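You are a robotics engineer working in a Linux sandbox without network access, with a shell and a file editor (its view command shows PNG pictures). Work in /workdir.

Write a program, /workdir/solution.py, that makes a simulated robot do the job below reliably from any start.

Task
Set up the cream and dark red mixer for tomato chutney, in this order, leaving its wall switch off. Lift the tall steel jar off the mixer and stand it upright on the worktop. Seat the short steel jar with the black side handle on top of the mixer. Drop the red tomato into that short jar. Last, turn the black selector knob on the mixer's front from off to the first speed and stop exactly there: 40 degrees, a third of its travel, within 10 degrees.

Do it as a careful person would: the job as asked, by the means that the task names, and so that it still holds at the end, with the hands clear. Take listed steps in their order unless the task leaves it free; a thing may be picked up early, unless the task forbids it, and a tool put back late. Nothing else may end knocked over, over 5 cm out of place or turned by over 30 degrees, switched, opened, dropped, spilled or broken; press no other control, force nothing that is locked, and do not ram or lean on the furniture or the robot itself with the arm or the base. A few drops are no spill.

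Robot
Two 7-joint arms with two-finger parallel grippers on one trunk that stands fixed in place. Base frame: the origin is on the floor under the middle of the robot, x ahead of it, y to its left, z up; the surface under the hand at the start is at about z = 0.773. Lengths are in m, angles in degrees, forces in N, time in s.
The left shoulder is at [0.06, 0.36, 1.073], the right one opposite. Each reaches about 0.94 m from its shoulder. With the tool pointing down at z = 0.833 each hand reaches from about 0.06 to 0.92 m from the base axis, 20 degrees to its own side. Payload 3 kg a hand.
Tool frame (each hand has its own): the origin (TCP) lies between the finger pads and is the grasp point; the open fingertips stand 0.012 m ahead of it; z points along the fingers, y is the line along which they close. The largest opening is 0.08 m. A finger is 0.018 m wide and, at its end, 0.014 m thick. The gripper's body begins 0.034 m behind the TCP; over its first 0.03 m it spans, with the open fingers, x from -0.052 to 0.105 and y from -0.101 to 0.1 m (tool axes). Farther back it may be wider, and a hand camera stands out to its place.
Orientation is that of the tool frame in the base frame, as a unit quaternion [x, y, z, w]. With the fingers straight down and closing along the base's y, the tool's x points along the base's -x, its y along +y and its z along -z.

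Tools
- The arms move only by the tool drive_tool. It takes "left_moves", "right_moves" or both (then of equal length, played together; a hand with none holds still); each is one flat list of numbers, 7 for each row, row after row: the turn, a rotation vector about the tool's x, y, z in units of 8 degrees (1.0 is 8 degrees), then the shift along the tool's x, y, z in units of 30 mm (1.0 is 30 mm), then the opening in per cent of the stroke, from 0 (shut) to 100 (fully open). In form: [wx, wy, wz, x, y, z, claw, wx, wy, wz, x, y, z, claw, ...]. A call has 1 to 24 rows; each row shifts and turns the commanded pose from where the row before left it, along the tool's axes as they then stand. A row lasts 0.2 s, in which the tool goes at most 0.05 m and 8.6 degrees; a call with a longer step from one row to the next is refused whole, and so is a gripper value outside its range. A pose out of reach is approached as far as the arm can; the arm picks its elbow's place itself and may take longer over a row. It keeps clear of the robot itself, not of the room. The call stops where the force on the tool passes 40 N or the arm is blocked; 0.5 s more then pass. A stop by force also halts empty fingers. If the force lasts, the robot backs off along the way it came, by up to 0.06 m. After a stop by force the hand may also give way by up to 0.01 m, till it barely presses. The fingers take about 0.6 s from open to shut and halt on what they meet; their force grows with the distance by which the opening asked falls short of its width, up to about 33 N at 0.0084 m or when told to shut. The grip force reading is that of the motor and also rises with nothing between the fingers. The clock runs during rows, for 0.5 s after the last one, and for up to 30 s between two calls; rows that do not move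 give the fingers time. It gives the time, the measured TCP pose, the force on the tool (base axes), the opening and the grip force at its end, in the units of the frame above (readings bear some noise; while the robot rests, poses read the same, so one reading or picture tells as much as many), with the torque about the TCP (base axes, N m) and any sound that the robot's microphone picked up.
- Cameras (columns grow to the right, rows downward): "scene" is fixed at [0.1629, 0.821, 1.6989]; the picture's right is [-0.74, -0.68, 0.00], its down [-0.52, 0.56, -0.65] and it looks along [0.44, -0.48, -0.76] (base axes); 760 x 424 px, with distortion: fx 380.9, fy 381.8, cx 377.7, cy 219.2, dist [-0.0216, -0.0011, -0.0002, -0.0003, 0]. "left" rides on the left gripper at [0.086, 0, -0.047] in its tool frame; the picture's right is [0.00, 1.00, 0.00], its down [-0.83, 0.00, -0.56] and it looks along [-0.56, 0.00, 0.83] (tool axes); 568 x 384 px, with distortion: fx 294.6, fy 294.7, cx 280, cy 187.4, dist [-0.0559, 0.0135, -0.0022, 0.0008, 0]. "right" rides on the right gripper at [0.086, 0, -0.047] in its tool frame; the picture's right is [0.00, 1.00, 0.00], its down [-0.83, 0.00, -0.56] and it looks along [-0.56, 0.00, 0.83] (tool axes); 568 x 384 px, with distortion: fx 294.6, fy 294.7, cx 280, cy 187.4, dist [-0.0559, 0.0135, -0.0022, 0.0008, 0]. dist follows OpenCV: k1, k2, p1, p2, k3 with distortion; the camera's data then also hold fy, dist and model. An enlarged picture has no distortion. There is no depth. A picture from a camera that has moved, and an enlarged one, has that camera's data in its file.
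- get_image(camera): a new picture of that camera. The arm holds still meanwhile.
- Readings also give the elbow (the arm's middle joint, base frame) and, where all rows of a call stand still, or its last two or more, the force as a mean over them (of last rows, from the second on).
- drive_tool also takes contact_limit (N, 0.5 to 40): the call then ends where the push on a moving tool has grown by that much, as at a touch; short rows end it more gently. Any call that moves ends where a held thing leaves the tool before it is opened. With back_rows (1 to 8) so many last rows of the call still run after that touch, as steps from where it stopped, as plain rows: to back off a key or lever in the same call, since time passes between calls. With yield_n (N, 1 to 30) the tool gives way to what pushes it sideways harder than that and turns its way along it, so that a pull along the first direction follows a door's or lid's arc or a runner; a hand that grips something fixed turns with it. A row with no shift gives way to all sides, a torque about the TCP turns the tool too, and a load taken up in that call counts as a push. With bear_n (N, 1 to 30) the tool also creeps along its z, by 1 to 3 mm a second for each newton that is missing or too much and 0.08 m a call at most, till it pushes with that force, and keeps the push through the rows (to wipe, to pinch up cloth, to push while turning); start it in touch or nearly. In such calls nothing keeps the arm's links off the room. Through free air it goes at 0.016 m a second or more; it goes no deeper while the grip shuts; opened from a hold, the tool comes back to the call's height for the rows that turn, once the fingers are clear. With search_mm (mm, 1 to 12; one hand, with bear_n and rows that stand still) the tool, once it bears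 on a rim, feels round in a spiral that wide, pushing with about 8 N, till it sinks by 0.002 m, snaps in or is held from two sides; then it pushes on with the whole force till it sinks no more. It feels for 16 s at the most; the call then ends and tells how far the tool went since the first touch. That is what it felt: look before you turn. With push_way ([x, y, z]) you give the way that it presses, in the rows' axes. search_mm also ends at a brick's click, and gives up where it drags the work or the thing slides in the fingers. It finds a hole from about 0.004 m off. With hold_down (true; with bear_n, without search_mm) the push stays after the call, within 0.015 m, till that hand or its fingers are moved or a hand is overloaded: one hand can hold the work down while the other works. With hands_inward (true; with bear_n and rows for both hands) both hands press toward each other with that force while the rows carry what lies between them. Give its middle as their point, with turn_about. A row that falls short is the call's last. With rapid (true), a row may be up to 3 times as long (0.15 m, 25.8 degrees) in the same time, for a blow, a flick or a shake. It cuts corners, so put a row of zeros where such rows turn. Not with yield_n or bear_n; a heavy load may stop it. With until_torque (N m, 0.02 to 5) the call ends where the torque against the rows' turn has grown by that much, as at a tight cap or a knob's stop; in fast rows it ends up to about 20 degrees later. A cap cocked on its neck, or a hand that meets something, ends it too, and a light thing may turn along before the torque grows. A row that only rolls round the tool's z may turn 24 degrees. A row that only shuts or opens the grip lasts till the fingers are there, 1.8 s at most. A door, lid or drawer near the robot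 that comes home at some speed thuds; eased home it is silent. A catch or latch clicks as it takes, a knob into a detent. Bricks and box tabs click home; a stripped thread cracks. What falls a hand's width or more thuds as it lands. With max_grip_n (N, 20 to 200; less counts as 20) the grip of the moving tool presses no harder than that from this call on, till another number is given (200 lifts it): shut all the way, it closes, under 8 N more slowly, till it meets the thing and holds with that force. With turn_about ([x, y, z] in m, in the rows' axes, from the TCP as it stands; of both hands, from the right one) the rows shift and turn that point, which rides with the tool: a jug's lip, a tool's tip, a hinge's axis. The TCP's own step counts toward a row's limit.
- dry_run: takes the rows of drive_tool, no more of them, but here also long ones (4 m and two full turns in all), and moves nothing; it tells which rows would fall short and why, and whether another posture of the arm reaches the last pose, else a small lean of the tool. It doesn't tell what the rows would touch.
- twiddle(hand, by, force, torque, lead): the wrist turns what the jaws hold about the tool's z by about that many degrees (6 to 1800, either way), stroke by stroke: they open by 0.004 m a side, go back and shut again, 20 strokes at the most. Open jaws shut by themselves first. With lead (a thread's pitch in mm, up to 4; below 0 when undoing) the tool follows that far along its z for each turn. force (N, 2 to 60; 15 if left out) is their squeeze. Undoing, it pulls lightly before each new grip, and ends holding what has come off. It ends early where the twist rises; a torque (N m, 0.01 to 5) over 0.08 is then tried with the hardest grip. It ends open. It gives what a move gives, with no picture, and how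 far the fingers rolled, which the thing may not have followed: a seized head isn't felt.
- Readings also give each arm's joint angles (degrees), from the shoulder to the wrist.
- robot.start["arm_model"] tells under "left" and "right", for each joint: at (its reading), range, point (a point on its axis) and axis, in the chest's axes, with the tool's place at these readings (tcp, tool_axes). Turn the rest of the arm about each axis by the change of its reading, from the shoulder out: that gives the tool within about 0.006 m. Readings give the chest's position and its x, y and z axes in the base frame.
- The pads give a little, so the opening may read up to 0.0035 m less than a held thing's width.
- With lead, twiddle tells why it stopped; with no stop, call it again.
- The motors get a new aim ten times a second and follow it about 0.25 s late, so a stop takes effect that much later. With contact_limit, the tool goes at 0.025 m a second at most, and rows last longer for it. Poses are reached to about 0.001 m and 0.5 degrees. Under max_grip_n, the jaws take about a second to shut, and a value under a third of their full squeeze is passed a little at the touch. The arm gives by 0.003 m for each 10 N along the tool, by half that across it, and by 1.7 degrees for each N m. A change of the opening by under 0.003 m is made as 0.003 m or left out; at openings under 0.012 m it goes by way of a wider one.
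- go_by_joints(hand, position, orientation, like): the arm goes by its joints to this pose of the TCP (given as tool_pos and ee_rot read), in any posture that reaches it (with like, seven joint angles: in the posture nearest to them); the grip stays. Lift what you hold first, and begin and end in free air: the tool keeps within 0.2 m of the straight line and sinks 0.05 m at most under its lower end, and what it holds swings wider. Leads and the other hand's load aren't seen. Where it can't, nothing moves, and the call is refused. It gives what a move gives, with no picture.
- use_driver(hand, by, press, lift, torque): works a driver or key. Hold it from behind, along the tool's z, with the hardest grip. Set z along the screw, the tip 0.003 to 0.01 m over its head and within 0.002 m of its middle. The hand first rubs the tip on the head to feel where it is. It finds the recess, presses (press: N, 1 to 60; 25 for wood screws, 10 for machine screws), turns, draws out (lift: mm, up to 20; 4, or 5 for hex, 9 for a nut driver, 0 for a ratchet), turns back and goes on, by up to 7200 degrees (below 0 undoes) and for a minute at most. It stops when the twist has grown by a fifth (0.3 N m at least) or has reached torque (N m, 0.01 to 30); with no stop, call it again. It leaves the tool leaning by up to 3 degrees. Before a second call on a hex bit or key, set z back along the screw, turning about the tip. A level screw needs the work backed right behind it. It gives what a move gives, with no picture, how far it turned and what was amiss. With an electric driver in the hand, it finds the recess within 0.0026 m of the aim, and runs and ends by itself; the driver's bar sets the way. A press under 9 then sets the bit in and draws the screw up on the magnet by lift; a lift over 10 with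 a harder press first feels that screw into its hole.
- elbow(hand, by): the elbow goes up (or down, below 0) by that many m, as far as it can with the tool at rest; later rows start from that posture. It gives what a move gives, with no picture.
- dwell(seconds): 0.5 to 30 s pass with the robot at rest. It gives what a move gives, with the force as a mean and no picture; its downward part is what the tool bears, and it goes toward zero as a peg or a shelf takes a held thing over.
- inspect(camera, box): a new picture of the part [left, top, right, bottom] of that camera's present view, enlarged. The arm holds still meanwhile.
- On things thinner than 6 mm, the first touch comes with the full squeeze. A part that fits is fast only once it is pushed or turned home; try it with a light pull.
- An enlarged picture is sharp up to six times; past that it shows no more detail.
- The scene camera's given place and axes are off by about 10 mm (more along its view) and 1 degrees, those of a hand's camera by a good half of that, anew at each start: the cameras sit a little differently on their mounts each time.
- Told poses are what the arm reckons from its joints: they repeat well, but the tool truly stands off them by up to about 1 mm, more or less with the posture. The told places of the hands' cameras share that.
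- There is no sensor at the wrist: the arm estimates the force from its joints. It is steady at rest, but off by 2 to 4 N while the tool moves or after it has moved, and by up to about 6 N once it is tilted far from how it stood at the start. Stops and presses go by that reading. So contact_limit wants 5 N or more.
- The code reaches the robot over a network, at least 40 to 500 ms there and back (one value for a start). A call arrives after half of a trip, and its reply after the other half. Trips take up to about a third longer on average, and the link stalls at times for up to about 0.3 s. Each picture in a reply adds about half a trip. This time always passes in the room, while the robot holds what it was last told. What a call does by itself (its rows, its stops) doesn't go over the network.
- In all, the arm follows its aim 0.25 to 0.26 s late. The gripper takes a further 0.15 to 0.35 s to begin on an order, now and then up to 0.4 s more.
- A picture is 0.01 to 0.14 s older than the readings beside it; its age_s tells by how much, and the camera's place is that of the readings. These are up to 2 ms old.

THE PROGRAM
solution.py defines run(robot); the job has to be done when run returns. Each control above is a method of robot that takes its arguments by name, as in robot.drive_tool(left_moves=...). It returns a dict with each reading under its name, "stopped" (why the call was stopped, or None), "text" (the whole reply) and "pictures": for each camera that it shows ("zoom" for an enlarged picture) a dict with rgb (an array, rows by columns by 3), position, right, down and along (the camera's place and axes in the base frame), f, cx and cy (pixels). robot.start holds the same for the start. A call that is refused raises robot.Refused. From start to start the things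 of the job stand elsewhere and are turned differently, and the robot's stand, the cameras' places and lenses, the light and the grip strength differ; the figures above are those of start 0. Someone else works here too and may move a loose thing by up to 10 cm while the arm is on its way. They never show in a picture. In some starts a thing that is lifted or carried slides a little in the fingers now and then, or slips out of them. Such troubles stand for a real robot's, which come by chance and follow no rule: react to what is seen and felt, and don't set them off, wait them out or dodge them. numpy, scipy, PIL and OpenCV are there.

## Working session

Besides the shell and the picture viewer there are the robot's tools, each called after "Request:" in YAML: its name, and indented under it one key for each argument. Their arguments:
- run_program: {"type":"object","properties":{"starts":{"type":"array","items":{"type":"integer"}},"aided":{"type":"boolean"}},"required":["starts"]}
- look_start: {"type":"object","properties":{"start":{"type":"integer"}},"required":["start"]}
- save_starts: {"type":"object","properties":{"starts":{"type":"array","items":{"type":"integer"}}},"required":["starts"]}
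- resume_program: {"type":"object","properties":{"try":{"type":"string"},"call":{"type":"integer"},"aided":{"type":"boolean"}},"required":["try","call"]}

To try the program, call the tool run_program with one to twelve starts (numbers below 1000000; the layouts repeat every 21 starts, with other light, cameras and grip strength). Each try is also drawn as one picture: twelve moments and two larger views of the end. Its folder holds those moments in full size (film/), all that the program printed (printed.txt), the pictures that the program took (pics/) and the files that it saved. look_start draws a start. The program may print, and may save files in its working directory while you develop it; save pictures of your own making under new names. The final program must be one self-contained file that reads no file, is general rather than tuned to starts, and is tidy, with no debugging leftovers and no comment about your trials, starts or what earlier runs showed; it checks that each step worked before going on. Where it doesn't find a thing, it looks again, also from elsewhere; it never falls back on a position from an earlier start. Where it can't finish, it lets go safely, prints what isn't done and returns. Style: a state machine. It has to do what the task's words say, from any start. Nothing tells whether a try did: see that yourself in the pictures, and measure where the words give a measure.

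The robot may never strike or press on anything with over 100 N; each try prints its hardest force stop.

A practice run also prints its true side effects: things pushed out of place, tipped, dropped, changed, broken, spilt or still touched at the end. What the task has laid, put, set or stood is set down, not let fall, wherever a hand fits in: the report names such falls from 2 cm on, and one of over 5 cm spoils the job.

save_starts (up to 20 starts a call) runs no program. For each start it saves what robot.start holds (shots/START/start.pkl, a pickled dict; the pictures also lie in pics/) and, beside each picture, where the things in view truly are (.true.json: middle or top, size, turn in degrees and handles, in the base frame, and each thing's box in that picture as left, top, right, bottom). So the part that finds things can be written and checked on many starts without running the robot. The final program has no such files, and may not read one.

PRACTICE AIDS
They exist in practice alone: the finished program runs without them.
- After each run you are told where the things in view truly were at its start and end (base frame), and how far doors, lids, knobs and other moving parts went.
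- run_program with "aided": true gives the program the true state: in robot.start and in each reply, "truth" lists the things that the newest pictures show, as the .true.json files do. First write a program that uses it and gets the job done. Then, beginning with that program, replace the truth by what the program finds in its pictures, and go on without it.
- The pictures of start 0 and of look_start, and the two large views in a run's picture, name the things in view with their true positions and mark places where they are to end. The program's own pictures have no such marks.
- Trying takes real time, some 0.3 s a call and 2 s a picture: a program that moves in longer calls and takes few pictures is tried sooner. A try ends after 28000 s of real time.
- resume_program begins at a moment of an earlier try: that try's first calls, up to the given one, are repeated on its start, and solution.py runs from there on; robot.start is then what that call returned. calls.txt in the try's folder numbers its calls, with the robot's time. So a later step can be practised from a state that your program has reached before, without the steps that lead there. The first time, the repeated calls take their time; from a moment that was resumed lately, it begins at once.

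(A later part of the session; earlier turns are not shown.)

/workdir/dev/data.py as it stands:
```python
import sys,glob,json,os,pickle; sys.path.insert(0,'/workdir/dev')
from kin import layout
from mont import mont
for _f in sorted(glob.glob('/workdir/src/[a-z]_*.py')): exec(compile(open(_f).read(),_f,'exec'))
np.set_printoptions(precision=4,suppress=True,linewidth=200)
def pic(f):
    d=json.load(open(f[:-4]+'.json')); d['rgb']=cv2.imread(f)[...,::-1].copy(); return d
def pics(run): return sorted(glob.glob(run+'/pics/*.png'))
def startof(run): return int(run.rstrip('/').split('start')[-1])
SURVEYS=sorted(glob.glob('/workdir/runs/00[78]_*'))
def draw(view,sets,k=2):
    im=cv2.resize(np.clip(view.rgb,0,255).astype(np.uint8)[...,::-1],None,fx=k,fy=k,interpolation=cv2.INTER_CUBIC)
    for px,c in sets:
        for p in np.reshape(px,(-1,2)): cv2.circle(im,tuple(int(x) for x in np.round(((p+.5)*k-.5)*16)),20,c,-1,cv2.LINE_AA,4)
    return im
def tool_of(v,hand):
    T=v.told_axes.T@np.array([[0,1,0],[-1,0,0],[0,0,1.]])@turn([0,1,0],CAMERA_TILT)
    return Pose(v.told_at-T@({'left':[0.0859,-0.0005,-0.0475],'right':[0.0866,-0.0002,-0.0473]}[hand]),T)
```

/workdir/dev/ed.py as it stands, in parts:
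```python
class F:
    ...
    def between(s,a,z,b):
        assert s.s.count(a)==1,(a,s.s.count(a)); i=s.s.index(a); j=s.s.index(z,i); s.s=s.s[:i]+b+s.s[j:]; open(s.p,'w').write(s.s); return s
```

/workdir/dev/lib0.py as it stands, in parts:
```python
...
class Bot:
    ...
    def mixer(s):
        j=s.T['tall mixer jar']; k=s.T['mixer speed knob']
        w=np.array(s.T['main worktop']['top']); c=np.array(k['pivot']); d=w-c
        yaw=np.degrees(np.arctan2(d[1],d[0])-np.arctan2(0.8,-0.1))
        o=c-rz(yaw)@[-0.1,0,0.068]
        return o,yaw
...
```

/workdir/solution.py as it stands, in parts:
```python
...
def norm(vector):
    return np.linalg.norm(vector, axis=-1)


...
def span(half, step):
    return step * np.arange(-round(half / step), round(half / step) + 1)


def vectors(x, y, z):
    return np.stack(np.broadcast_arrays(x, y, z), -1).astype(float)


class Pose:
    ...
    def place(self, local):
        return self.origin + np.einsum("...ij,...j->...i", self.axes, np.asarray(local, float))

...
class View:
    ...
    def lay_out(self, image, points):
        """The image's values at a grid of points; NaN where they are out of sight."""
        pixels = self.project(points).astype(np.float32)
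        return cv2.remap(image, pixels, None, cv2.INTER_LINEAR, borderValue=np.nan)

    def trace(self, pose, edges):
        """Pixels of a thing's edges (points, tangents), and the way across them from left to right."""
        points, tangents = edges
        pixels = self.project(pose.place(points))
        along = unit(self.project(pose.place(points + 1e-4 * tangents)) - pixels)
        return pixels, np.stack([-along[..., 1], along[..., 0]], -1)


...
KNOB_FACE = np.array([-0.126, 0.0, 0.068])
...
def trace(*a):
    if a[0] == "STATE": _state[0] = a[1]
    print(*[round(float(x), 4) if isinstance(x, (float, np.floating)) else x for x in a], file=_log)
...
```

```bash
cd /workdir && cat src/f_arm.py src/d_things.py
```

```text
# ---------------------------------------------------------------- moving an arm

class Setback(Exception):
    """A step did not go as planned."""


class Crowded(Setback):
    """The arm has no room for a step."""


# Balls that cover the hand in the tool's axes: x, y, z, radius, the clearance wanted, the way that the jaws move it.
HAND_BALLS = np.array(
    [(0.0, side * y, z, radius, 0.008, side) for side in (-1, 1) for y, z, radius in ((0.007, 0.003, 0.011), (0.013, -0.02, 0.014))]
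    + [(0.0, y, z, radius, 0.02, 0) for y in span(0.078, 0.039) for z, radius in ((-0.058, 0.025), (-0.085, 0.03))]
    + [(-0.028, 0.0, -0.062, 0.024, 0.02, 0), (0.048, 0.0, -0.065, 0.025, 0.02, 0), (0.084, 0.0, -0.06, 0.027, 0.02, 0)]
    + [(0.0, 0.0, z, 0.056, 0.035, 0) for z in (-0.135, -0.185, -0.235)])
RADII = np.r_[HAND_BALLS[:, 3], 0.065, 0.065, 0.08, 0.08, 0.09]
WANTED = np.r_[HAND_BALLS[:, 4], np.full(5, 0.04)]


class Arm:
    """One arm with its gripper and camera."""

    def __init__(self, robot, hand):
        self.robot, self.hand, self.side = robot, hand, 1.0 if hand == "left" else -1.0
        self.chain, self.mount = Chain(robot.start, hand), np.zeros(6)
        self.note(robot.start)
        self.aim, self.opening = self.pose, min(self.width, STROKE)

    def note(self, reply):
        def reading(name):
            return reply[self.hand + "_" + name]

        self.pose = Pose(reading("tool_pos"), Rotation.from_quat(reading("ee_rot")).as_matrix())
        self.posture = np.radians(reading("joint angles"))
        self.width, self.squeeze = reading("width"), reading("grip_force")
        return reply

    @property
    def holding(self):
        return self.width > 0.001 and self.squeeze > 1.0

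    def bearing(self, point):
        return bearing(point - self.chain.shoulder)

    def balls(self, postures, opening):
        """Middles of the balls that cover hand, wrist and forearm."""
        tool, points, axes = self.chain.forward(postures)
        hand = HAND_BALLS[:, :3] + vectors(0.0, 0.5 * opening * HAND_BALLS[:, 5], 0.0)
        hand = tool.origin[..., None, :] + hand @ np.swapaxes(tool.axes, -1, -2)
        elbow, wrist, across = points[..., 3, :], points[..., 5, :], 0.05 * axes[..., 5, :]
        arm = [wrist + across, wrist - across] + [wrist + part * (elbow - wrist) for part in (0.3, 0.65, 1.0)]
        return np.concatenate([hand, np.stack(arm, -2)], -2)

    def drive(self, steps, **options):
        rows = [float(x) for step in steps for x in (*step, 100.0 * self.opening / STROKE)]
        return self.note(self.robot.drive_tool(**{self.hand + "_moves": rows}, **options))

    def glide(self, goal, pace, **options):
        """Eases along a straight line at up to `pace` metres a row; tells why it stopped short, if it did."""
        start = self.aim
        shift, twist = goal.origin - start.origin, np.degrees(rotation_vector(start.axes.T @ goal.axes))
        count = int(1.6 * max(norm(shift) / pace, norm(twist) / min(2.0 + 150.0 * pace, 8.0))) + 1
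        calls = -(-count // 24)
        ramp = 0.5 - 0.5 * np.cos(np.linspace(0.0, np.pi, -(-count // calls) + 1))
        for call in range(calls):
            parts = (call + ramp) / calls
            reply = self.drive([(b - a) * np.r_[twist / 8.0, shift @ start.towards(goal, a).axes / 0.03]
                                for a, b in zip(parts, parts[1:])], **options)
            if "out of reach" in reply["text"]:
                self.aim = self.pose
                raise Setback("a pose was out of reach")
            if reply["stopped"]:
                part = (self.pose.origin - start.origin) @ shift / max(shift @ shift, 1e-9)
                self.aim = start.towards(goal, part) if norm(shift) > 0.005 else self.pose
                false_alarm = "left the tool" in reply["stopped"] and self.holding
                return self.glide(goal, pace, **options) if false_alarm else reply["stopped"]
        self.aim = goal
        return None

    def move(self, *goals, pace=0.03):
        for goal in goals:
            if self.glide(goal, pace):
                raise Setback("a move was stopped")

    def feel(self, goal):
        """Creeps towards a pose and tells whether it met something; a touch counts once it is felt twice."""
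        touch = None
        for _ in range(6):
            stopped = self.glide(goal, 0.005, contact_limit=6.0)
            if not stopped:
                return False
            if "was asked" not in stopped:
                raise Setback("a careful move was stopped")
            if touch is not None and norm(self.pose.origin - touch) < 0.004:
                break
            touch = self.pose.origin
            self.move(self.aim.shifted(0.003 * unit(self.aim.origin - goal.origin)))
        return True

    def creep(self, goal):
        """Creeps to a pose where nothing should be in the way."""
        if self.feel(goal) and norm(self.pose.origin - goal.origin) > 0.005:
            raise Setback("the hand met something on its way")

    def travel(self, goal, room, *detours):
        """Takes the empty hand to a pose by its joints, directly if that is clear, else by a detour."""
        end, ease = self.chain.solve(goal)
        if ease < 0:
            raise Setback("a pose was out of reach")
        halfway = self.chain.forward(0.5 * (self.posture + end))[0]
        for detour in (None, *map(halfway.raised, (0.05, -0.05, 0.12, -0.12)), *detours):
            stops = [(detour, self.chain.solve(detour)[0]), (goal, end)] if detour else [(goal, end)]
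            corners = [self.posture] + [posture for _, posture in stops]
            way = np.concatenate([np.linspace(a, b, 16)[1:] for a, b in zip(corners, corners[1:])])
            margins = ((room.distance(self.balls(way, self.opening)) - RADII) / np.maximum(WANTED, 0.025)).min(1)
            trace("travel", len(stops), margins.min(), ease)
            if margins.min() < min(1.0, margins[0] - 0.2, margins[-1] - 0.2):
                continue
            try:
                for stop in stops:
                    self.swing(*stop)
                return
            except self.robot.Refused as refusal:
                trace("refused", refusal)
                continue
        raise Setback("no clear way was found")

    def swing(self, goal, posture):
        reply = self.note(self.robot.go_by_joints(
            hand=self.hand, position=goal.origin.tolist(), like=np.degrees(posture).tolist(),
            orientation=Rotation.from_matrix(np.array(goal.axes)).as_quat().tolist()))
        self.aim = self.pose if reply["stopped"] else goal
        if reply["stopped"]:
            raise Setback("a move was stopped")

    def set_jaws(self, opening):
        if abs(opening - self.opening) > 0.001:
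            self.opening = opening
            self.drive(np.zeros((2, 6)))

    def look(self):
        return View(self.robot.get_image(camera=self.hand)["pictures"][self.hand], self.mount)

    def enlarge(self, view, middle, radius):
        pixel, half = view.project(middle), radius * view.scale(middle)
        if not view.inside(pixel):
            raise Setback("a thing was out of sight")
        box = np.clip([pixel - half, pixel + half], 0, view.size).astype(int).ravel().tolist()
        return View(self.robot.inspect(camera=self.hand, box=box)["pictures"]["zoom"], self.mount)


# ---------------------------------------------------------------- jars, tomato and knob
# A jar's pose has the origin at its foot and the x axis towards its handle.

Ring = namedtuple("Ring", "radius height")
SHORT_RIM, TALL_RIM = Ring(0.055, 0.105), Ring(0.0675, 0.169)
WALL_RADIUS = 0.0500
LID_DOME = 0.189
TOMATO_RADIUS = 0.0265
TOMATO_MIDDLE = 0.0185
JAR = dict(ro=0.055, ri=0.0515, lo=0.102, li=0.104, hi=0.105, fb=0.052, ft=0.0525, fh=0.03)


def find_ring(views, ring, around, reach, step=0.0015, least=0.45):
    """The foot of the upright thing near `around` that shows this pale ring; None if there is none."""
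    offsets = vectors(span(reach[0] + ring.radius, step)[:, None], span(reach[1] + ring.radius, step), 0.0)
    grid = around.place(offsets) + ring.height * UP
    spokes = vectors(span(ring.radius + 0.004, step)[:, None], span(ring.radius + 0.004, step), 0.0)
    edge = np.exp(-0.5 * ((norm(spokes) - ring.radius - 0.0005) / 0.001) ** 2)
    band = np.abs(norm(spokes) - ring.radius + 0.005) < 0.003
    scores = []
    for view in views:
        pale = blur(np.log(view.rgb.min(2) + 15.0), max(0.5 * step * view.scale(grid.mean((0, 1))), 0.5))
        slope = np.stack(np.gradient(blur(view.lay_out(pale, grid), 0.0015 / step), step), -1)
        slope = np.nan_to_num(slope / (norm(slope)[..., None] + 20.0))
        outward = sum(cv2.filter2D(slope[..., k], -1, edge * unit(spokes)[..., k] / edge.sum()) for k in (0, 1))
        tint = np.nan_to_num(view.lay_out(np.ptp(view.rgb, axis=2) / (view.rgb.max(2) + 20.0), grid))
        scores.append(-outward - cv2.filter2D(np.maximum(tint - 0.15, 0), -1, 1.5 * band / band.sum()))
    score = np.sort(scores, 0)[-3:].mean(0)
    trace("ring", ring.radius, round(float(score.max()), 2))
    if score.max() < least:
        return None
    peak = norm(offsets - offsets.reshape(-1, 3)[score.argmax()]) < 0.005
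    return around.place(np.average(offsets[peak], 0, np.maximum(score[peak] - 0.85 * score.max(), 0)))


def find_handle(views, foot):
    """The heading of the short jar's handle, from its two edges and those of the blade in line with it."""
    headings = np.arange(0.0, 360.0, 2.0)
    bars = [(np.arange(0.060, 0.095, 0.003), 0.0072, 0.088), (span(0.026, 0.002), 0.0045, 0.038)]
    score = 0.0
    for view in views:
        shade = blur(view.shade, max(0.0005 * view.scale(foot), 0.6))
        for radii, half_width, height in bars:
            sides = np.multiply.outer([half_width - 0.0015, half_width + 0.0015], [-1.0, 1.0])
            points = vectors(radii[:, None], sides[..., None, None], height)
            inner, outer = sample(shade, view.project(upright(foot, headings).place(points)))
            left, right = np.abs(np.tanh((outer - inner) / 0.15).mean(1))
            score = score + np.sqrt(left * right) + 0.25 * (left + right)
    return headings[score.argmax()]


def outline(camera, if_facing, if_averted):
    """The outline of a band between two rings, as seen from `camera` in the band's own axes."""
    (first, tangents), (second, _) = circle(*if_facing), circle(*if_averted)
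    outward = np.cross(tangents, second - first) * (if_averted.height - if_facing.height)
    return np.where((outward * (camera - first)).sum(1, keepdims=True) > 0, first, second), tangents


def rim_match(view, jars, gap):
    """How well each of many poses of the short jar puts its rolled rim on a bright band of the picture."""
    camera = jars.local(view.at).mean(0)
    outer = outline(camera, Ring(JAR['ro'], JAR['lo']), Ring(JAR['ro'], JAR['hi']))
    inner = outline(camera, Ring(JAR['ri'], JAR['hi']), Ring(JAR['ri'], JAR['li']))
    score = 0.0
    for (points, tangents), weight in ((outer, -0.55), (inner, 0.45)):
        shown = view.inside(view.project(jars[:20, None].place(points))).any(0)
        pixels, across = view.trace(jars[:, None], (points[shown], tangents[shown]))
        seen = view.inside(pixels)
        steps = np.tanh(step_across(view.shade, pixels, across, gap) / 0.5)
        score = score + weight * (steps * seen).sum(1) / (seen.sum(1) + 2.0)
    return score


def foot_match(view, jars, gap):
    """How well each of many poses of the short jar puts its foot on the border between black and the mixer."""
    camera = jars.local(view.at).mean(0)
    points, tangents = outline(camera, Ring(JAR['fb'], 0.0), Ring(JAR['ft'], JAR['fh']))
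    near = np.abs(wrap(bearing(points) - bearing(camera))) < 45.0
    pixels, across = view.trace(jars[:, None], (points[near], tangents[near]))
    light = np.log(np.clip(view.rgb[..., 0] + view.red, 30.0, 140.0))
    return np.tanh(step_across(light, pixels, across, gap) / 0.8).mean(1)


def search(rate, spread, count):
    """The numbers that `rate` likes best, and their score, by a random search that narrows down."""
    random = np.random.default_rng(0)
    trials = random.normal(0.0, spread, (count, len(spread)))
    for gap in np.geomspace(3.5, 1.3, 16):
        score = rate(trials, gap)
        best = trials[np.argsort(-score)[:60]]
        steps = random.multivariate_normal(0 * best[0], 0.6 * np.cov(best.T) + np.diag(spread) ** 2 / 2000.0, 600)
        trials = np.r_[best, best[random.integers(30, size=len(steps))] + steps]
    return best[:10].mean(0), score.max()


def fit_held_jar(view, tool, guess):
    """The pose of the short jar over the mixer, where it may have slid and swung in the fingers; None if unseen."""
    across, axis = tool.axes[:, 1], guess.axes[:, 2]
    along = unit(np.cross(across, axis))

    def moved(x):
        swing = turn(across, x[..., 0]) @ turn(along, x[..., 1])
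        return guess.shifted(x[..., 2:] @ [axis, along, across]).turned(swing, tool.origin)

    def rate(trials, gap):
        jars = moved(trials)
        wall, lean = norm(jars.local(tool.origin)[:, :2]) - WALL_RADIUS, jars.axes[..., 2] @ across
        strain = (wall / 0.002) ** 2 + (lean / 0.08) ** 2
        return rim_match(view, jars, 2.0 * gap) + foot_match(view, jars, 1.2 * gap) - 0.02 * strain

    x, score = search(rate, [9.0, 3.5, 0.008, 0.005, 0.001], 20000)
    trace("fit", score, rim_match(view, moved(x)[None], 2.6), foot_match(view, moved(x)[None], 1.5))
    return moved(x) if score > 0.6 else None


def fit_standing_jar(views, guess, reach, rise=0.0005, tilt=0.3):
    """The pose of the short jar by its rim, about as far from `guess` as the other figures say; None if unseen."""
    def moved(x):
        swing = turn([1, 0, 0], x[..., 3]) @ turn([0, 1, 0], x[..., 4])
        return guess.turned(swing, guess.place(SHORT_RIM.height * UP)).shifted(x[..., :3])

    def rate(trials, gap):
        return np.mean([rim_match(view, moved(trials), gap) for view in views], 0) - 0.0001 * moved(trials).tilt ** 2

    x, score = search(rate, [reach, reach, rise, tilt, tilt], 6000)
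    trace("standing", score, x)
    return moved(x) if score > 0.35 else None


def tomato_red(view):
    red, green, blue = np.moveaxis(blur(view.rgb, 0.8), -1, 0)
    return (red > 1.55 * np.maximum(green, blue) + 8.0) & (np.abs(green - blue - 0.06 * red) < 0.17 * red)


def find_tomato(views, worktop):
    """The middle of the round red patch of a tomato's size on which most views agree; None if there is none."""
    found = []
    for view in views:
        mask = ndimage.binary_opening(ndimage.binary_fill_holes(tomato_red(view)), iterations=2)
        for contour in cv2.findContours(mask.astype(np.uint8), cv2.RETR_EXTERNAL, cv2.CHAIN_APPROX_NONE)[0]:
            rays = view.rays(cv2.convexHull(contour).astype(float))
            axis = unit(np.linalg.lstsq(rays, np.ones(len(rays)), rcond=None)[0])
            distance = (worktop + TOMATO_MIDDLE - view.at[2]) / min(axis[2], -1e-3)
            radii = distance * norm(np.cross(rays, axis)) / TOMATO_RADIUS
            if len(radii) >= 8 and abs(radii.mean() - 1.0) < 0.2 and radii.std() < 0.12:
                found.append(view.at + distance * axis)
    found = np.reshape(found, (-1, 3))
    together = norm(found[:, None] - found) < 0.008
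    if not len(found) or together.sum(1).max() < min(2, len(views)):
        return None
    return found[together[together.sum(1).argmax()]].mean(0)


def tomato_in_jar(view, foot):
    x, y = span(0.036, 0.002)[:, None], span(0.036, 0.002)
    red = view.lay_out((view.red > 0.25 * view.rgb[..., 0] + 6.0).astype(np.float32), foot + vectors(x, y, 0.06))
    trace("red share", np.nan_to_num(red)[np.hypot(x, y) < 0.036].mean())
    return np.nan_to_num(red)[np.hypot(x, y) < 0.036].mean() > 0.08


def read_knob(view, mixer):
    """Degrees by which the white mark on the knob's face is turned clockwise from upright; None if unseen."""
    face = vectors(0.0, span(0.016, 0.0002)[:, None], span(0.016, 0.0002))
    pale = np.nan_to_num(view.lay_out(view.rgb.min(2), mixer.place(KNOB_FACE + face))) * (norm(face) < 0.016)
    labels, count = ndimage.label(pale > 0.5 * (pale.max() + np.median(pale)) + 5.0)
    if not count:
        return None
    mark = face[labels == 1 + np.bincount(labels.ravel())[1:].argmax()]
    _, sizes, ways = np.linalg.svd(mark - mark.mean(0), full_matrices=False)
    trace("mark", len(mark), sizes / np.sqrt(len(mark)), mark.mean(0))
    if len(mark) < 60 or sizes[0] < 2.0 * sizes[1]:
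        return None
    way = ways[0] * np.sign(ways[0] @ mark.mean(0))
    return np.degrees(np.arctan2(-way[1], way[2]))
```

```bash
cd /workdir && cat src/g_plan.py dev/z_dev.py dev/rec.py dev/lg.sh dev/e8_head.py; ls runs/033_start10 runs/033_start10/pics | tail -30
```

```text
# ---------------------------------------------------------------- choosing grips and ways

LID_OPENING, RIM_OPENING, TOMATO_OPENING, KNOB_OPENING = 0.06, 0.03, 0.072, 0.055
PITCHES = np.arange(45.0, 91.0, 5.0)
FIRST_SPEED = 40.0


def comfort(margin):
    """A steep penalty for a margin near zero that fades out beyond one."""
    return -np.exp(-2.5 * np.maximum(margin, -4.0))


class Plans:
    """Candidate ways for the tool, given as named stacks of poses and rated for reach and clearance."""

    def __init__(self, arm, room, opening, liking, **poses):
        self.poses, self.opening = poses, opening
        keys = list(poses.values())
        path = [a.towards(b, part) for a, b in zip(keys, keys[1:]) for part in (0.0, 0.5)] + keys[-1:]
        postures, self.ease = arm.chain.follow(path)
        self.balls = arm.balls(postures, opening)
        self.margin = ((room.distance(self.balls) - RADII) / WANTED).min((0, 2))
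        self.merit = comfort(self.ease / 25.0) + comfort(self.margin) + liking

    def best(self, what):
        index = self.merit.argmax()
        trace("plan", what, len(self.merit), self.merit[index], self.ease[index], self.margin[index], [(name, (pose[index].tilt - 90).round(), bearing(pose[index].axes[:, 1]).round()) for name, pose in self.poses.items() if name in ('grip', 'place')])
        if self.ease[index] < 0 or self.merit[index] < -3.0:
            raise Crowded("there is no way to " + what)
        return SimpleNamespace(opening=self.opening, **{name: pose[index] for name, pose in self.poses.items()})

    def merit_beside(self, jars):
        """By how much the best merit changes with the tall jar at each of many places."""
        merits = []
        for index in np.argsort(-self.merit)[:150]:
            balls = self.balls[:, index, :, None]
            distance = np.min([post_distance(balls, *post) for post in posts(TALL_SHAPE, jars)], (0, 1))
            merits.append(self.merit[index] + comfort(((distance.T - RADII) / (WANTED + 0.02)).min(1)))
        return np.max(merits, 0) - self.merit.max()


def carry_margin(room, shape, start, end):
    """How well the underside of a load clears the room on a straight way."""
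    feet = joined([circle(radius + 0.01, 0.0, 8)[0] + [x, 0.0, 0.0]] for x, radius, _ in shape)[0]
    return np.min([room.distance(start.towards(end, part)[:, None].place(feet)).min(1)
                   for part in np.linspace(0.0, 1.0, 12)], 0) / 0.03


def tall_jar_plans(arm, room, jar, spots, later):
    """Ways to lift the tall jar by its lid's knob to one of the spots, leaving room for the `later` plans."""
    swings = span(45, 15)
    spot, swing = combinations(np.arange(len(spots)), swings)
    ends = upright(spots[spot], jar.heading + arm.bearing(spots[spot]) - arm.bearing(jar.origin) + swing)
    liking = sum(plans.merit_beside(ends) for plans in later) - 0.0005 * np.abs(swing)
    for x, radius, _ in TALL_SHAPE:
        girth = ends[:, None].place(circle(radius, 0.04, 12)[0] + [x, 0.0, 0.0])
        liking = liking + comfort((room.distance(girth).min(1) - 0.012) / 0.02)
    liking = liking - 0.15 * norm(ends.origin - jar.origin)
    ranking = np.arange(len(spots)) * len(swings) + liking.reshape(len(spots), -1).argmax(1)
    ranking = ranking[np.argsort(-liking[ranking])]
    end, pitch, skew = combinations(ranking[:80], np.arange(35.0, 86.0, 10.0), [-20.0, 0.0, 20.0])
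    low = 0.012 * np.sin(np.radians(pitch)) + 0.009 * np.cos(np.radians(pitch))
    grip = Pose(jar.place(vectors(0, 0, LID_DOME + low + 0.003)), attitude(arm.bearing(jar.origin) + skew, pitch, 180.0))
    rise = max(room.frame.origin[2] + COLLAR_TOP + 0.035 - jar.origin[2], 0.05)
    over = ends[end].raised(jar.origin[2] + rise - ends.origin[0, 2])
    liking = liking[end] + comfort(carry_margin(room, TALL_SHAPE, jar.raised(rise), over)) + 0.002 * np.minimum(pitch - 70, 0)
    return Plans(arm, room, LID_OPENING, liking, entry=grip.raised(rise), grip=grip, lift=grip.raised(rise),
                 over=over @ jar.inverse() @ grip, place=ends[end] @ jar.inverse() @ grip)


def short_jar_plans(arm, room, jar, seat):
    """Ways to pinch the short jar's wall beside the hand and to carry it onto the seat."""
    pitch, skew, side, end_skew, height = combinations(PITCHES[1:], span(90, 15), [-1.0, 1.0], span(40, 20), [0.07, 0.12])
    heading = arm.bearing(jar.origin) + skew - jar.heading
    depth = 0.037 * np.sin(np.radians(pitch)) - 0.019 * np.cos(np.radians(pitch)) - 0.005
    held = Pose(WALL_RADIUS * level(heading + 90.0 * side) + vectors(0, 0, SHORT_RIM.height - depth),
                attitude(heading, pitch, 180.0))
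    seated = upright(seat, arm.bearing(seat) + end_skew - heading)
    lifted = upright(jar.origin, jar.heading).raised(seat[2] + height - jar.origin[2])
    from_handle = np.minimum(np.abs(bearing(held.origin)) - 35.0, np.abs(bearing(held.place(CAMERA_AT))) - 50.0)
    liking = (comfort(from_handle / 20.0) + 12.0 * (np.minimum(depth, 0.027) - 0.027) - 0.3 * height
              + comfort(carry_margin(room, SHORT_SHAPE, lifted, seated.raised(0.06))))
    grip = jar @ held
    return Plans(arm, room, RIM_OPENING, liking, entry=(lifted @ held).raised(0.03), grip=grip, lift=lifted @ held,
                 over=seated.raised(0.06) @ held, place=seated @ held)


def tomato_plans(arm, room, tomato, seat):
    """Ways to take the tomato round its middle and to bring it into the mouth of the seated jar."""
    pitch, skew, roll, end_pitch, end_roll = combinations(np.arange(60.0, 121.0, 10.0), span(60, 30),
                                                          np.arange(-60.0, 181.0, 30.0), [55.0, 65.0, 80.0], [0.0, 165.0])
    grip = Pose(tomato + 0.003 * UP, attitude(arm.bearing(tomato) + skew, pitch, arm.side * roll))
    place = Pose(seat + (SHORT_RIM.height - 0.005) * UP, attitude(arm.bearing(seat), end_pitch, arm.side * end_roll))
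    lift = grip.raised(place.origin[:, 2] + 0.065 - grip.origin[:, 2])
    slant = np.abs(grip.axes[:, 2, 1])
    liking = -0.003 * (np.abs(pitch - 90.0) + 85.0 - end_pitch) - 0.5 * slant - 0.001 * np.abs(roll - end_roll)
    return Plans(arm, room, TOMATO_OPENING, liking, entry=lift, grip=grip, lift=lift, over=place.raised(0.065), place=place)


def knob_plans(arm, room, mixer, by):
    """Ways to take the knob between the fingers, from the front and above, and to turn it `by` degrees."""
    pitch, lean = combinations(PITCHES[:-3], span(20, 5))
    knob, axis = mixer.place(KNOB), mixer.axes[:, 0]
    grip = Pose(knob, turn(axis, lean - 0.5 * by) @ attitude(mixer.heading, pitch))
    turned = grip.turned(turn(axis, by), knob)
    near, clear = (pose.shifted(-0.06 * pose.axes[..., 2]) for pose in (grip, turned))
    return Plans(arm, room, KNOB_OPENING, -0.003 * np.abs(pitch - 58.0) - 0.002 * np.abs(lean),
                 entry=near.raised(0.2), near=near, grip=grip, turned=turned, clear=clear, leave=clear.raised(0.2))


# ---- development recorder
import pickle as _pickle, time as _time
np.set_printoptions(precision=4, suppress=True, linewidth=200)
_log = open("log.txt", "w", buffering=1)
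_rec = []
_state = [None]
def trace(*a):
    if a[0] == "STATE": _state[0] = a[1]
    print(*[round(float(x), 4) if isinstance(x, (float, np.floating)) else x for x in a], file=_log)
class _Spy:
    def __init__(s, robot): s._r = robot; s.job = None
    def __getattr__(s, name):
        f = getattr(s._r, name)
        if name in ("start", "Refused"): return f
        def call(**kw):
            try: r = f(**kw)
            except s._r.Refused as e:
                trace("  REFUSED", name, e); raise
            h = kw.get("hand") or kw.get("camera") or ("left" if "left_moves" in kw else "right")
            if name in ("get_image", "inspect"):
                a = s.job.arm
                p = {k: v for k, v in r["pictures"]["zoom" if name == "inspect" else h].items() if k != "rgb"}
                _rec.append(dict(state=_state[0], kind=name, hand=h, cam=p, mount=a.mount.copy(), truth=r.get("truth"),
                                 tool=(np.array(a.pose.origin), np.array(a.pose.axes)), width=a.width,
                                 things=[None if t is None else (np.array(t.origin), np.array(t.axes)) for _, t in s.job.things()],
                                 plan=None if s.job.plan is None else {k: (np.array(v.origin), np.array(v.axes)) for k, v in vars(s.job.plan).items() if isinstance(v, Pose)}))
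                trace("  pic", len(_rec) - 1, name, [(t["name"], t.get("centre"), t.get("yaw"), t.get("tilt"), t.get("now"), t.get("foot_top_z")) for t in r.get("truth") or [] if _state[0] not in ("survey", "calibrate") and t["name"] in _WHAT.get(_state[0].split("_")[1], ())])
            else:
                extra = [l for l in r["text"].split("\n") if not l.startswith(("left_", "right_", "time", "chest")) and "joints allow" not in l]
                trace("  " + name[:5], h[0], "t", r["time"], r[h + "_tool_pos"], "F", r[h + "_force"], "w", r[h + "_width"], "g", r[h + "_grip_force"], "q", [round(x) for x in r[h + "_joint angles"]], extra or "")
            return r
        return call
_WHAT = dict(tall=["tall mixer jar"], short=["small mixer jar"], tomato=["ripe tomato"], knob=["mixer speed knob"], mixer=["tall mixer jar", "small mixer jar", "ripe tomato"])
_glide = Arm.glide
def _g(self, goal, pace, **o):
    out = _glide(self, goal, pace, **o)
    e = 1000 * (self.pose.origin - self.aim.origin); w = np.degrees(rotation_vector(self.aim.axes.T @ self.pose.axes))
    if norm(e) > 1.5 or norm(w) > 0.8: trace("    off", e.round(1), w.round(1))
    return out
Arm.glide = _g
def run(robot):
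    spy = _Spy(robot); spy.job = Job(spy)
    try: spy.job.run()
    finally: _pickle.dump(_rec, open("rec.pkl", "wb"))
MOST_ATTEMPTS = 6
import builtins
LOG=[]
builtins.trace=lambda *a:LOG.append(a)
from data import *
def load(run):
    run=run if run.startswith('/') else '/workdir/runs/'+run
    R=pickle.load(open(run+'/rec.pkl','rb')); P=pics(run)[3:]; assert len(P)==len(R),(len(P),len(R))
    out=[]
    for i,(r,f) in enumerate(zip(R,P)):
        r=SimpleNamespace(**r); r.i=i; r.file=f; r.run=os.path.basename(run); r.tool=Pose(*r.tool); r.T={t['name']:t for t in r.truth or []}
        r.mixer,_,r.tall,r.short,r.tomato=[None if t is None else Pose(*t) for t in r.things]
        r.plan=r.plan and SimpleNamespace(**{k:Pose(*v) for k,v in r.plan.items()})
        r.view=(lambda r=r:View(dict(r.cam,rgb=cv2.imread(r.file)[...,::-1].copy()),r.mount)); out.append(r)
    return out
def runs(pat): return [d for d in sorted(glob.glob('/workdir/runs/'+pat)) if os.path.exists(d+'/rec.pkl')]
#!/bin/sh
# usage: lg.sh run from-state
sed -n "/STATE $2/,\$p" /workdir/runs/$1/log.txt | grep -v "^travel 1\|go_by\|get_image \[\]\|inspect \[\]" | sed 's/np.float64//g; s/array//g; s/the force on the tool changed by as much as was asked.*/TOUCH/; s/ (right hand)//; s/ (left hand)//' | cut -c1-${4:-190} | head -${3:-50}
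import numpy as np
def run(robot):
    log=open('log.txt','w',buffering=1); h='right'
    def show(tag,r):
        extra=[l[:70] for l in r["text"].split("\n") if not l.startswith(("left", "right", "time", "chest"))]
        print(tag, r.get('time'), r.get(h+'_width'), r.get(h+'_grip_force'), extra or '', file=log)
    def jaw(w,n=1,dz=0,**k):
        ws=w if isinstance(w,list) else [w]*n
        r=robot.drive_tool(**{h+'_moves':[x for w in ws for x in [0,0,0,0,0,dz/0.03,100*w/.08]]},**k); show('ask %.4f x%d dz %g'%(ws[-1],len(ws),dz),r); return r
    def dwell(n=2):
        for _ in range(n): show('   dwell',robot.dwell(seconds=0.5))
    def seq(*ws,back=0.08,**k):
        out=[]
        for w in ws:
            t0=robot.dwell(seconds=0.5)['time']
            r=robot.drive_tool(**{h+'_moves':[0,0,0,0,0,0,100*w/.08]},**k)
            rs=[r]+[robot.dwell(seconds=0.5) for _ in range(2)]
            out.append('%.1f (%.1fs):'%(1000*w,r['time']-t0)+' '.join('%.1f/%.0f'%(1000*r[h+'_width'],r[h+'_grip_force']) for r in rs)+('!' if r['stopped'] else ''))
        print(' | '.join(out),file=log)
        robot.drive_tool(**{h+'_moves':[0,0,0,0,0,0,100*back/.08]*2})
287_right.json
287_right.png
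289_right.json
289_right.png
291_right.json
291_right.png
298_right.json
298_right.png
299_zoom.json
299_zoom.png
305_right.json
305_right.png
307_right.json
307_right.png
309_right.json
309_right.png
311_right.json
311_right.png
313_right.json
313_right.png
315_right.json
315_right.png
317_right.json
317_right.png
319_right.json
319_right.png
326_right.json
326_right.png
327_zoom.json
327_zoom.png
```

```bash
cd /workdir && grep -n "mark\|knob at\|plan turn" runs/033_start10/log.txt | cut -c1-200; ls runs/033_start10/pics/*zoom.png; cat dev/mont.py; cat dev/t_knob.py
```

```text
259:plan turn the knob to the first speed 63 -0.8657 9.2748 0.3724 [('grip', np.float64(46.0), np.float64(87.0))]
269:mark 1315 [0.0067 0.0016 0.    ] [ 0.     -0.0125 -0.0046]
270:knob at 21.9034
310:plan turn the knob to the first speed 63 -0.4995 10.1718 0.9683 [('grip', np.float64(46.0), np.float64(87.0))]
320:mark 864 [0.0038 0.0007 0.    ] [0.     0.0016 0.0079]
321:knob at -0.1819
361:plan turn the knob to the first speed 63 -0.8672 9.231 0.3727 [('grip', np.float64(46.0), np.float64(87.0))]
371:mark 1550 [0.0078 0.0024 0.    ] [ 0.     -0.0112 -0.0057]
372:knob at 31.153
413:plan turn the knob to the first speed 63 -0.3549 14.8025 1.0188 [('grip', np.float64(48.0), np.float64(87.0))]
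422:mark 858 [0.0038 0.0007 0.    ] [0.     0.0018 0.0075]
423:knob at 0.0
464:plan turn the knob to the first speed 63 -0.8657 9.2748 0.3724 [('grip', np.float64(46.0), np.float64(87.0))]
474:mark 1209 [0.007  0.0017 0.    ] [ 0.     -0.0122 -0.0052]
475:knob at 24.5313
514:plan turn the knob to the first speed 63 -0.4527 11.4703 0.9809 [('grip', np.float64(46.0), np.float64(87.0))]
523:mark 869 [0.0039 0.0007 0.    ] [0.     0.0016 0.0078]
524:knob at -0.0183
runs/033_start10/pics/006_zoom.png
runs/033_start10/pics/010_zoom.png
runs/033_start10/pics/014_zoom.png
runs/033_start10/pics/186_zoom.png
runs/033_start10/pics/214_zoom.png
runs/033_start10/pics/243_zoom.png
runs/033_start10/pics/271_zoom.png
runs/033_start10/pics/299_zoom.png
runs/033_start10/pics/327_zoom.png
import sys,cv2,numpy as np,os
def mont(files,out,cols=2,w=None,label=True):
    ims=[cv2.imread(f) if isinstance(f,str) else f for f in files]
    if w: ims=[cv2.resize(i,(w,int(i.shape[0]*w/i.shape[1])),interpolation=cv2.INTER_AREA if w<i.shape[1] else cv2.INTER_CUBIC) for i in ims]
    H=max(i.shape[0] for i in ims); W=max(i.shape[1] for i in ims)
    rows=(len(ims)+cols-1)//cols
    M=np.zeros((rows*H,cols*W,3),np.uint8)
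    for k,i in enumerate(ims):
        i=i.copy()
        if label and isinstance(files[k],str): cv2.putText(i,files[k].replace('runs/','').replace('pics/','')[-34:],(3,14),0,0.45,(0,255,255),1)
        M[k//cols*H:k//cols*H+i.shape[0],k%cols*W:k%cols*W+i.shape[1]]=i
    cv2.imwrite(out,M,[cv2.IMWRITE_JPEG_QUALITY,92] if out.endswith('jpg') else [])
if __name__=='__main__':
    mont(sys.argv[4:],sys.argv[1],int(sys.argv[2]),int(sys.argv[3]) or None)
import builtins
builtins.trace=lambda *a:None
from data import *
exec(open('/workdir/dev/t_plan.py').read().split('import time')[1].split('def case')[0])
for s in map(int,sys.argv[1:]):
    st=pickle.load(open(f'/workdir/shots/{s}/start.pkl','rb')); o,yaw,sj,sy,tom=layout(s); m=upright(o,yaw)
    arm=Arm(SimpleNamespace(start=st),'left' if o[1]>-0.02 else 'right')
    base=Room(m,kitchen()).plus(posts(MIXER_SHAPE,m)); seat=m.place([0,0,SEAT_HEIGHT]); seated=posts([(0,0.105,0.107)],upright(seat))
    room=base.plus(seated)
    print(s,arm.hand,o,yaw)
    for roll in (0,180*arm.side):
      for pitch in (20,30,40,50,60,70,80):
        out=[]
        for a in (-20,20):
            g=Pose(m.place(KNOB),turn(m.axes[:,0],a)@attitude(yaw,pitch,roll)); q,e=arm.chain.solve(g)
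            mg=(room.distance(arm.balls(q,0.055))-RADII)/WANTED
            out.append('%s e%.0f m%.1f b%d'%(np.degrees(q).round(),e,mg.min(),mg.argmin()))
        print('  ',roll,pitch,*out)
```

```bash
cd /workdir && python dev/mont.py view/k.jpg 3 400 runs/033_start10/pics/186_zoom.png runs/033_start10/pics/214_zoom.png runs/033_start10/pics/185_right.png $(ls runs/033_start9/pics/*zoom.png | tail -2) $(ls runs/033_start12/pics/*zoom.png | tail -1); sed -n 1,30p src/c_mixer.py
```

```text
# ---------------------------------------------------------------- the mixer
# Its pose has the origin at its foot and the x axis from its front to its back.

SEAT_HEIGHT = 0.160
SEAT_RADIUS = 0.056
COLLAR_RADIUS = 0.0678
COLLAR_TOP = 0.182
KNOB = np.array([-0.121, 0.0, 0.068])
KNOB_FACE = np.array([-0.126, 0.0, 0.068])
DIM = dict(cr=0.0679, ch=0.1595, br=0.1011, bp=2.7567, bh=0.0321, d1r=0.0301, d1x=-0.0933, d2r=0.0292, d2x=-0.0995, fx=0.0081, fi=0.0506, fo=0.0557, ft=0.0101, s0=0.0565, s1=0.0633)


def mixer_borders(view, mixer):
    """The mixer's borders that face the camera, each with red on its left and cream on its right."""
    D = DIM
    collar, collar_way = circle(D['cr'], D['ch'])
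    square, _ = circle(1.0, 0.0)
    band = D['br'] * square / (np.abs(square) ** D['bp']).sum(1, keepdims=True) ** (1 / D['bp'])
    band_way = unit(np.roll(band, 1, 0) - np.roll(band, -1, 0))
    spoke = circle(1.0, 0.0, 36)[0][:, ::-1]
    dial_way = np.cross([-1, 0, 0], spoke)
    points, tangents, facing = joined([(collar, collar_way, np.cross(collar_way, UP)),
                                       (band + D['bh'] * UP, band_way, np.cross(UP, band_way)),
                                       (D['d1r'] * spoke + [D['d1x'], 0, KNOB[2]], dial_way, spoke),
                                       (D['d2r'] * spoke + [D['d2x'], 0, KNOB[2]], dial_way, -spoke)])
    seen = (facing * unit(mixer.local(view.at) - points)).sum(1) > 0.12
    return points[seen], tangents[seen]
```

View /workdir/view/k.jpg

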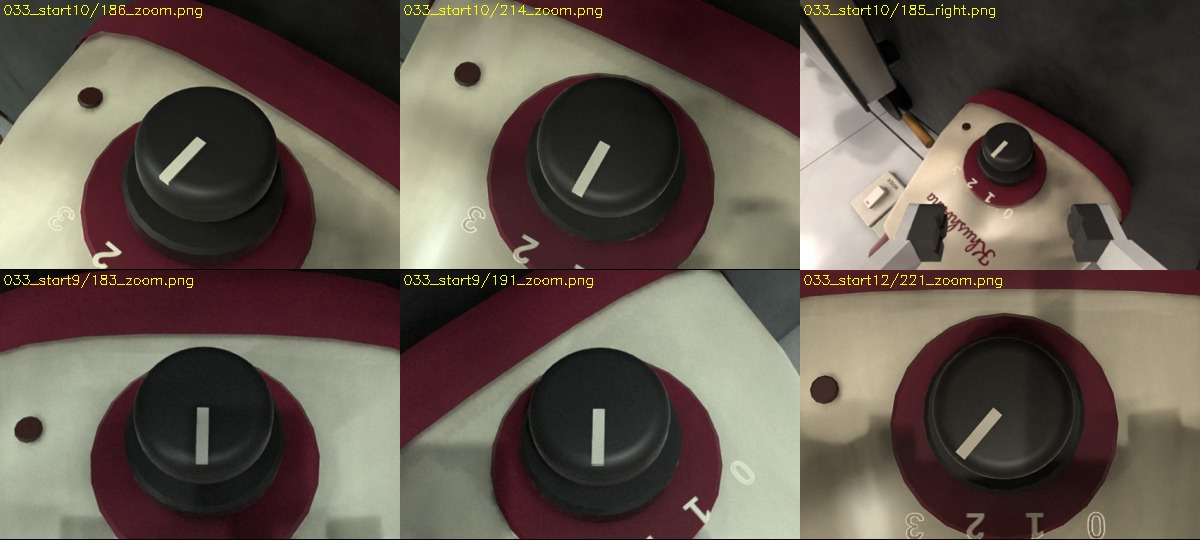

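```bash
cd /workdir/dev && cat > /tmp/e.py <<'EOF'
from ed import F
F('d_things.py').between('    face = vectors(0.0, span(0.016','    way = ways[0] * np.sign','''    face = vectors(0.0, span(0.02, 0.0002)[:, None], span(0.02, 0.0002))
    pale, hub = np.nan_to_num(view.lay_out(view.rgb.min(2), mixer.place(KNOB_FACE + face))), norm(face) < 0.009
    labels, _ = ndimage.label(pale > 0.45 * pale[hub].max() + 0.55 * np.median(pale[hub]) + 5.0)
    if not labels[hub].any():
        return None
    mark = face[labels == 1 + np.bincount(labels[hub])[1:].argmax()]
    _, sizes, ways = np.linalg.svd((mark - mark.mean(0)) / np.sqrt(len(mark)), full_matrices=False)
    trace("mark", len(mark), sizes, mark.mean(0))
    if len(mark) < 60 or not 0.0025 < sizes[0] < 0.005 or sizes[1] > 0.0014:
        return None
''')
EOF
cat ed.py; python /tmp/e.py 2>&1 || PYTHONPATH=. python /tmp/e.py; tail -18 ../src/d_things.py; cd ..; ls runs/033_start11; grep -l max_grip runs/*/calls.txt runs/*/solution.py 2>/dev/null | head; cat dev/tom.sh
```

```text
class F:
    def __init__(s,p): s.p='/workdir/src/'+p; s.s=open(s.p).read()
    def rep(s,a,b):
        assert s.s.count(a)==1,(a,s.s.count(a)); s.s=s.s.replace(a,b); open(s.p,'w').write(s.s); return s
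    def between(s,a,z,b):
        assert s.s.count(a)==1,(a,s.s.count(a)); i=s.s.index(a); j=s.s.index(z,i); s.s=s.s[:i]+b+s.s[j:]; open(s.p,'w').write(s.s); return s
Traceback (most recent call last):
  File "/tmp/e.py", line 1, in <module>
    from ed import F
ModuleNotFoundError: No module named 'ed'
    trace("red share", np.nan_to_num(red)[np.hypot(x, y) < 0.036].mean())
    return np.nan_to_num(red)[np.hypot(x, y) < 0.036].mean() > 0.08


def read_knob(view, mixer):
    """Degrees by which the white mark on the knob's face is turned clockwise from upright; None if unseen."""
    face = vectors(0.0, span(0.02, 0.0002)[:, None], span(0.02, 0.0002))
    pale, hub = np.nan_to_num(view.lay_out(view.rgb.min(2), mixer.place(KNOB_FACE + face))), norm(face) < 0.009
    labels, _ = ndimage.label(pale > 0.45 * pale[hub].max() + 0.55 * np.median(pale[hub]) + 5.0)
    if not labels[hub].any():
        return None
    mark = face[labels == 1 + np.bincount(labels[hub])[1:].argmax()]
    _, sizes, ways = np.linalg.svd((mark - mark.mean(0)) / np.sqrt(len(mark)), full_matrices=False)
    trace("mark", len(mark), sizes, mark.mean(0))
    if len(mark) < 60 or not 0.0025 < sizes[0] < 0.005 or sizes[1] > 0.0014:
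        return None
    way = ways[0] * np.sign(ways[0] @ mark.mean(0))
    return np.degrees(np.arctan2(-way[1], way[2]))
calls.txt
film
film.png
log.txt
pics
printed.txt
rec.pkl
solution.py
runs/009_start4/solution.py
runs/011_start0/solution.py
runs/011_start22/solution.py
runs/012_start0/solution.py
runs/013_start0/solution.py
runs/015_start0/solution.py
runs/029_start4/solution.py
#!/bin/sh
for r in "$@"; do echo "== $r"; awk '/STATE take_tomato/{on=1} /STATE inspect/{on=0} on' /workdir/runs/$r/log.txt | awk '/^squeeze/{g=1} /STATE take/{g=0} /pic/{p=$0} /^squeeze/&&p{print p; p=""} g' | grep -v "^travel\|^    off\|w 0.0[78][0-9]* g" | sed 's/ q \[[^]]*\]//; s/drive . //; s/; the commanded.*//; s/ (right hand)//; s/ (left hand)//; s/get_image//' | cut -c1-130; done
```

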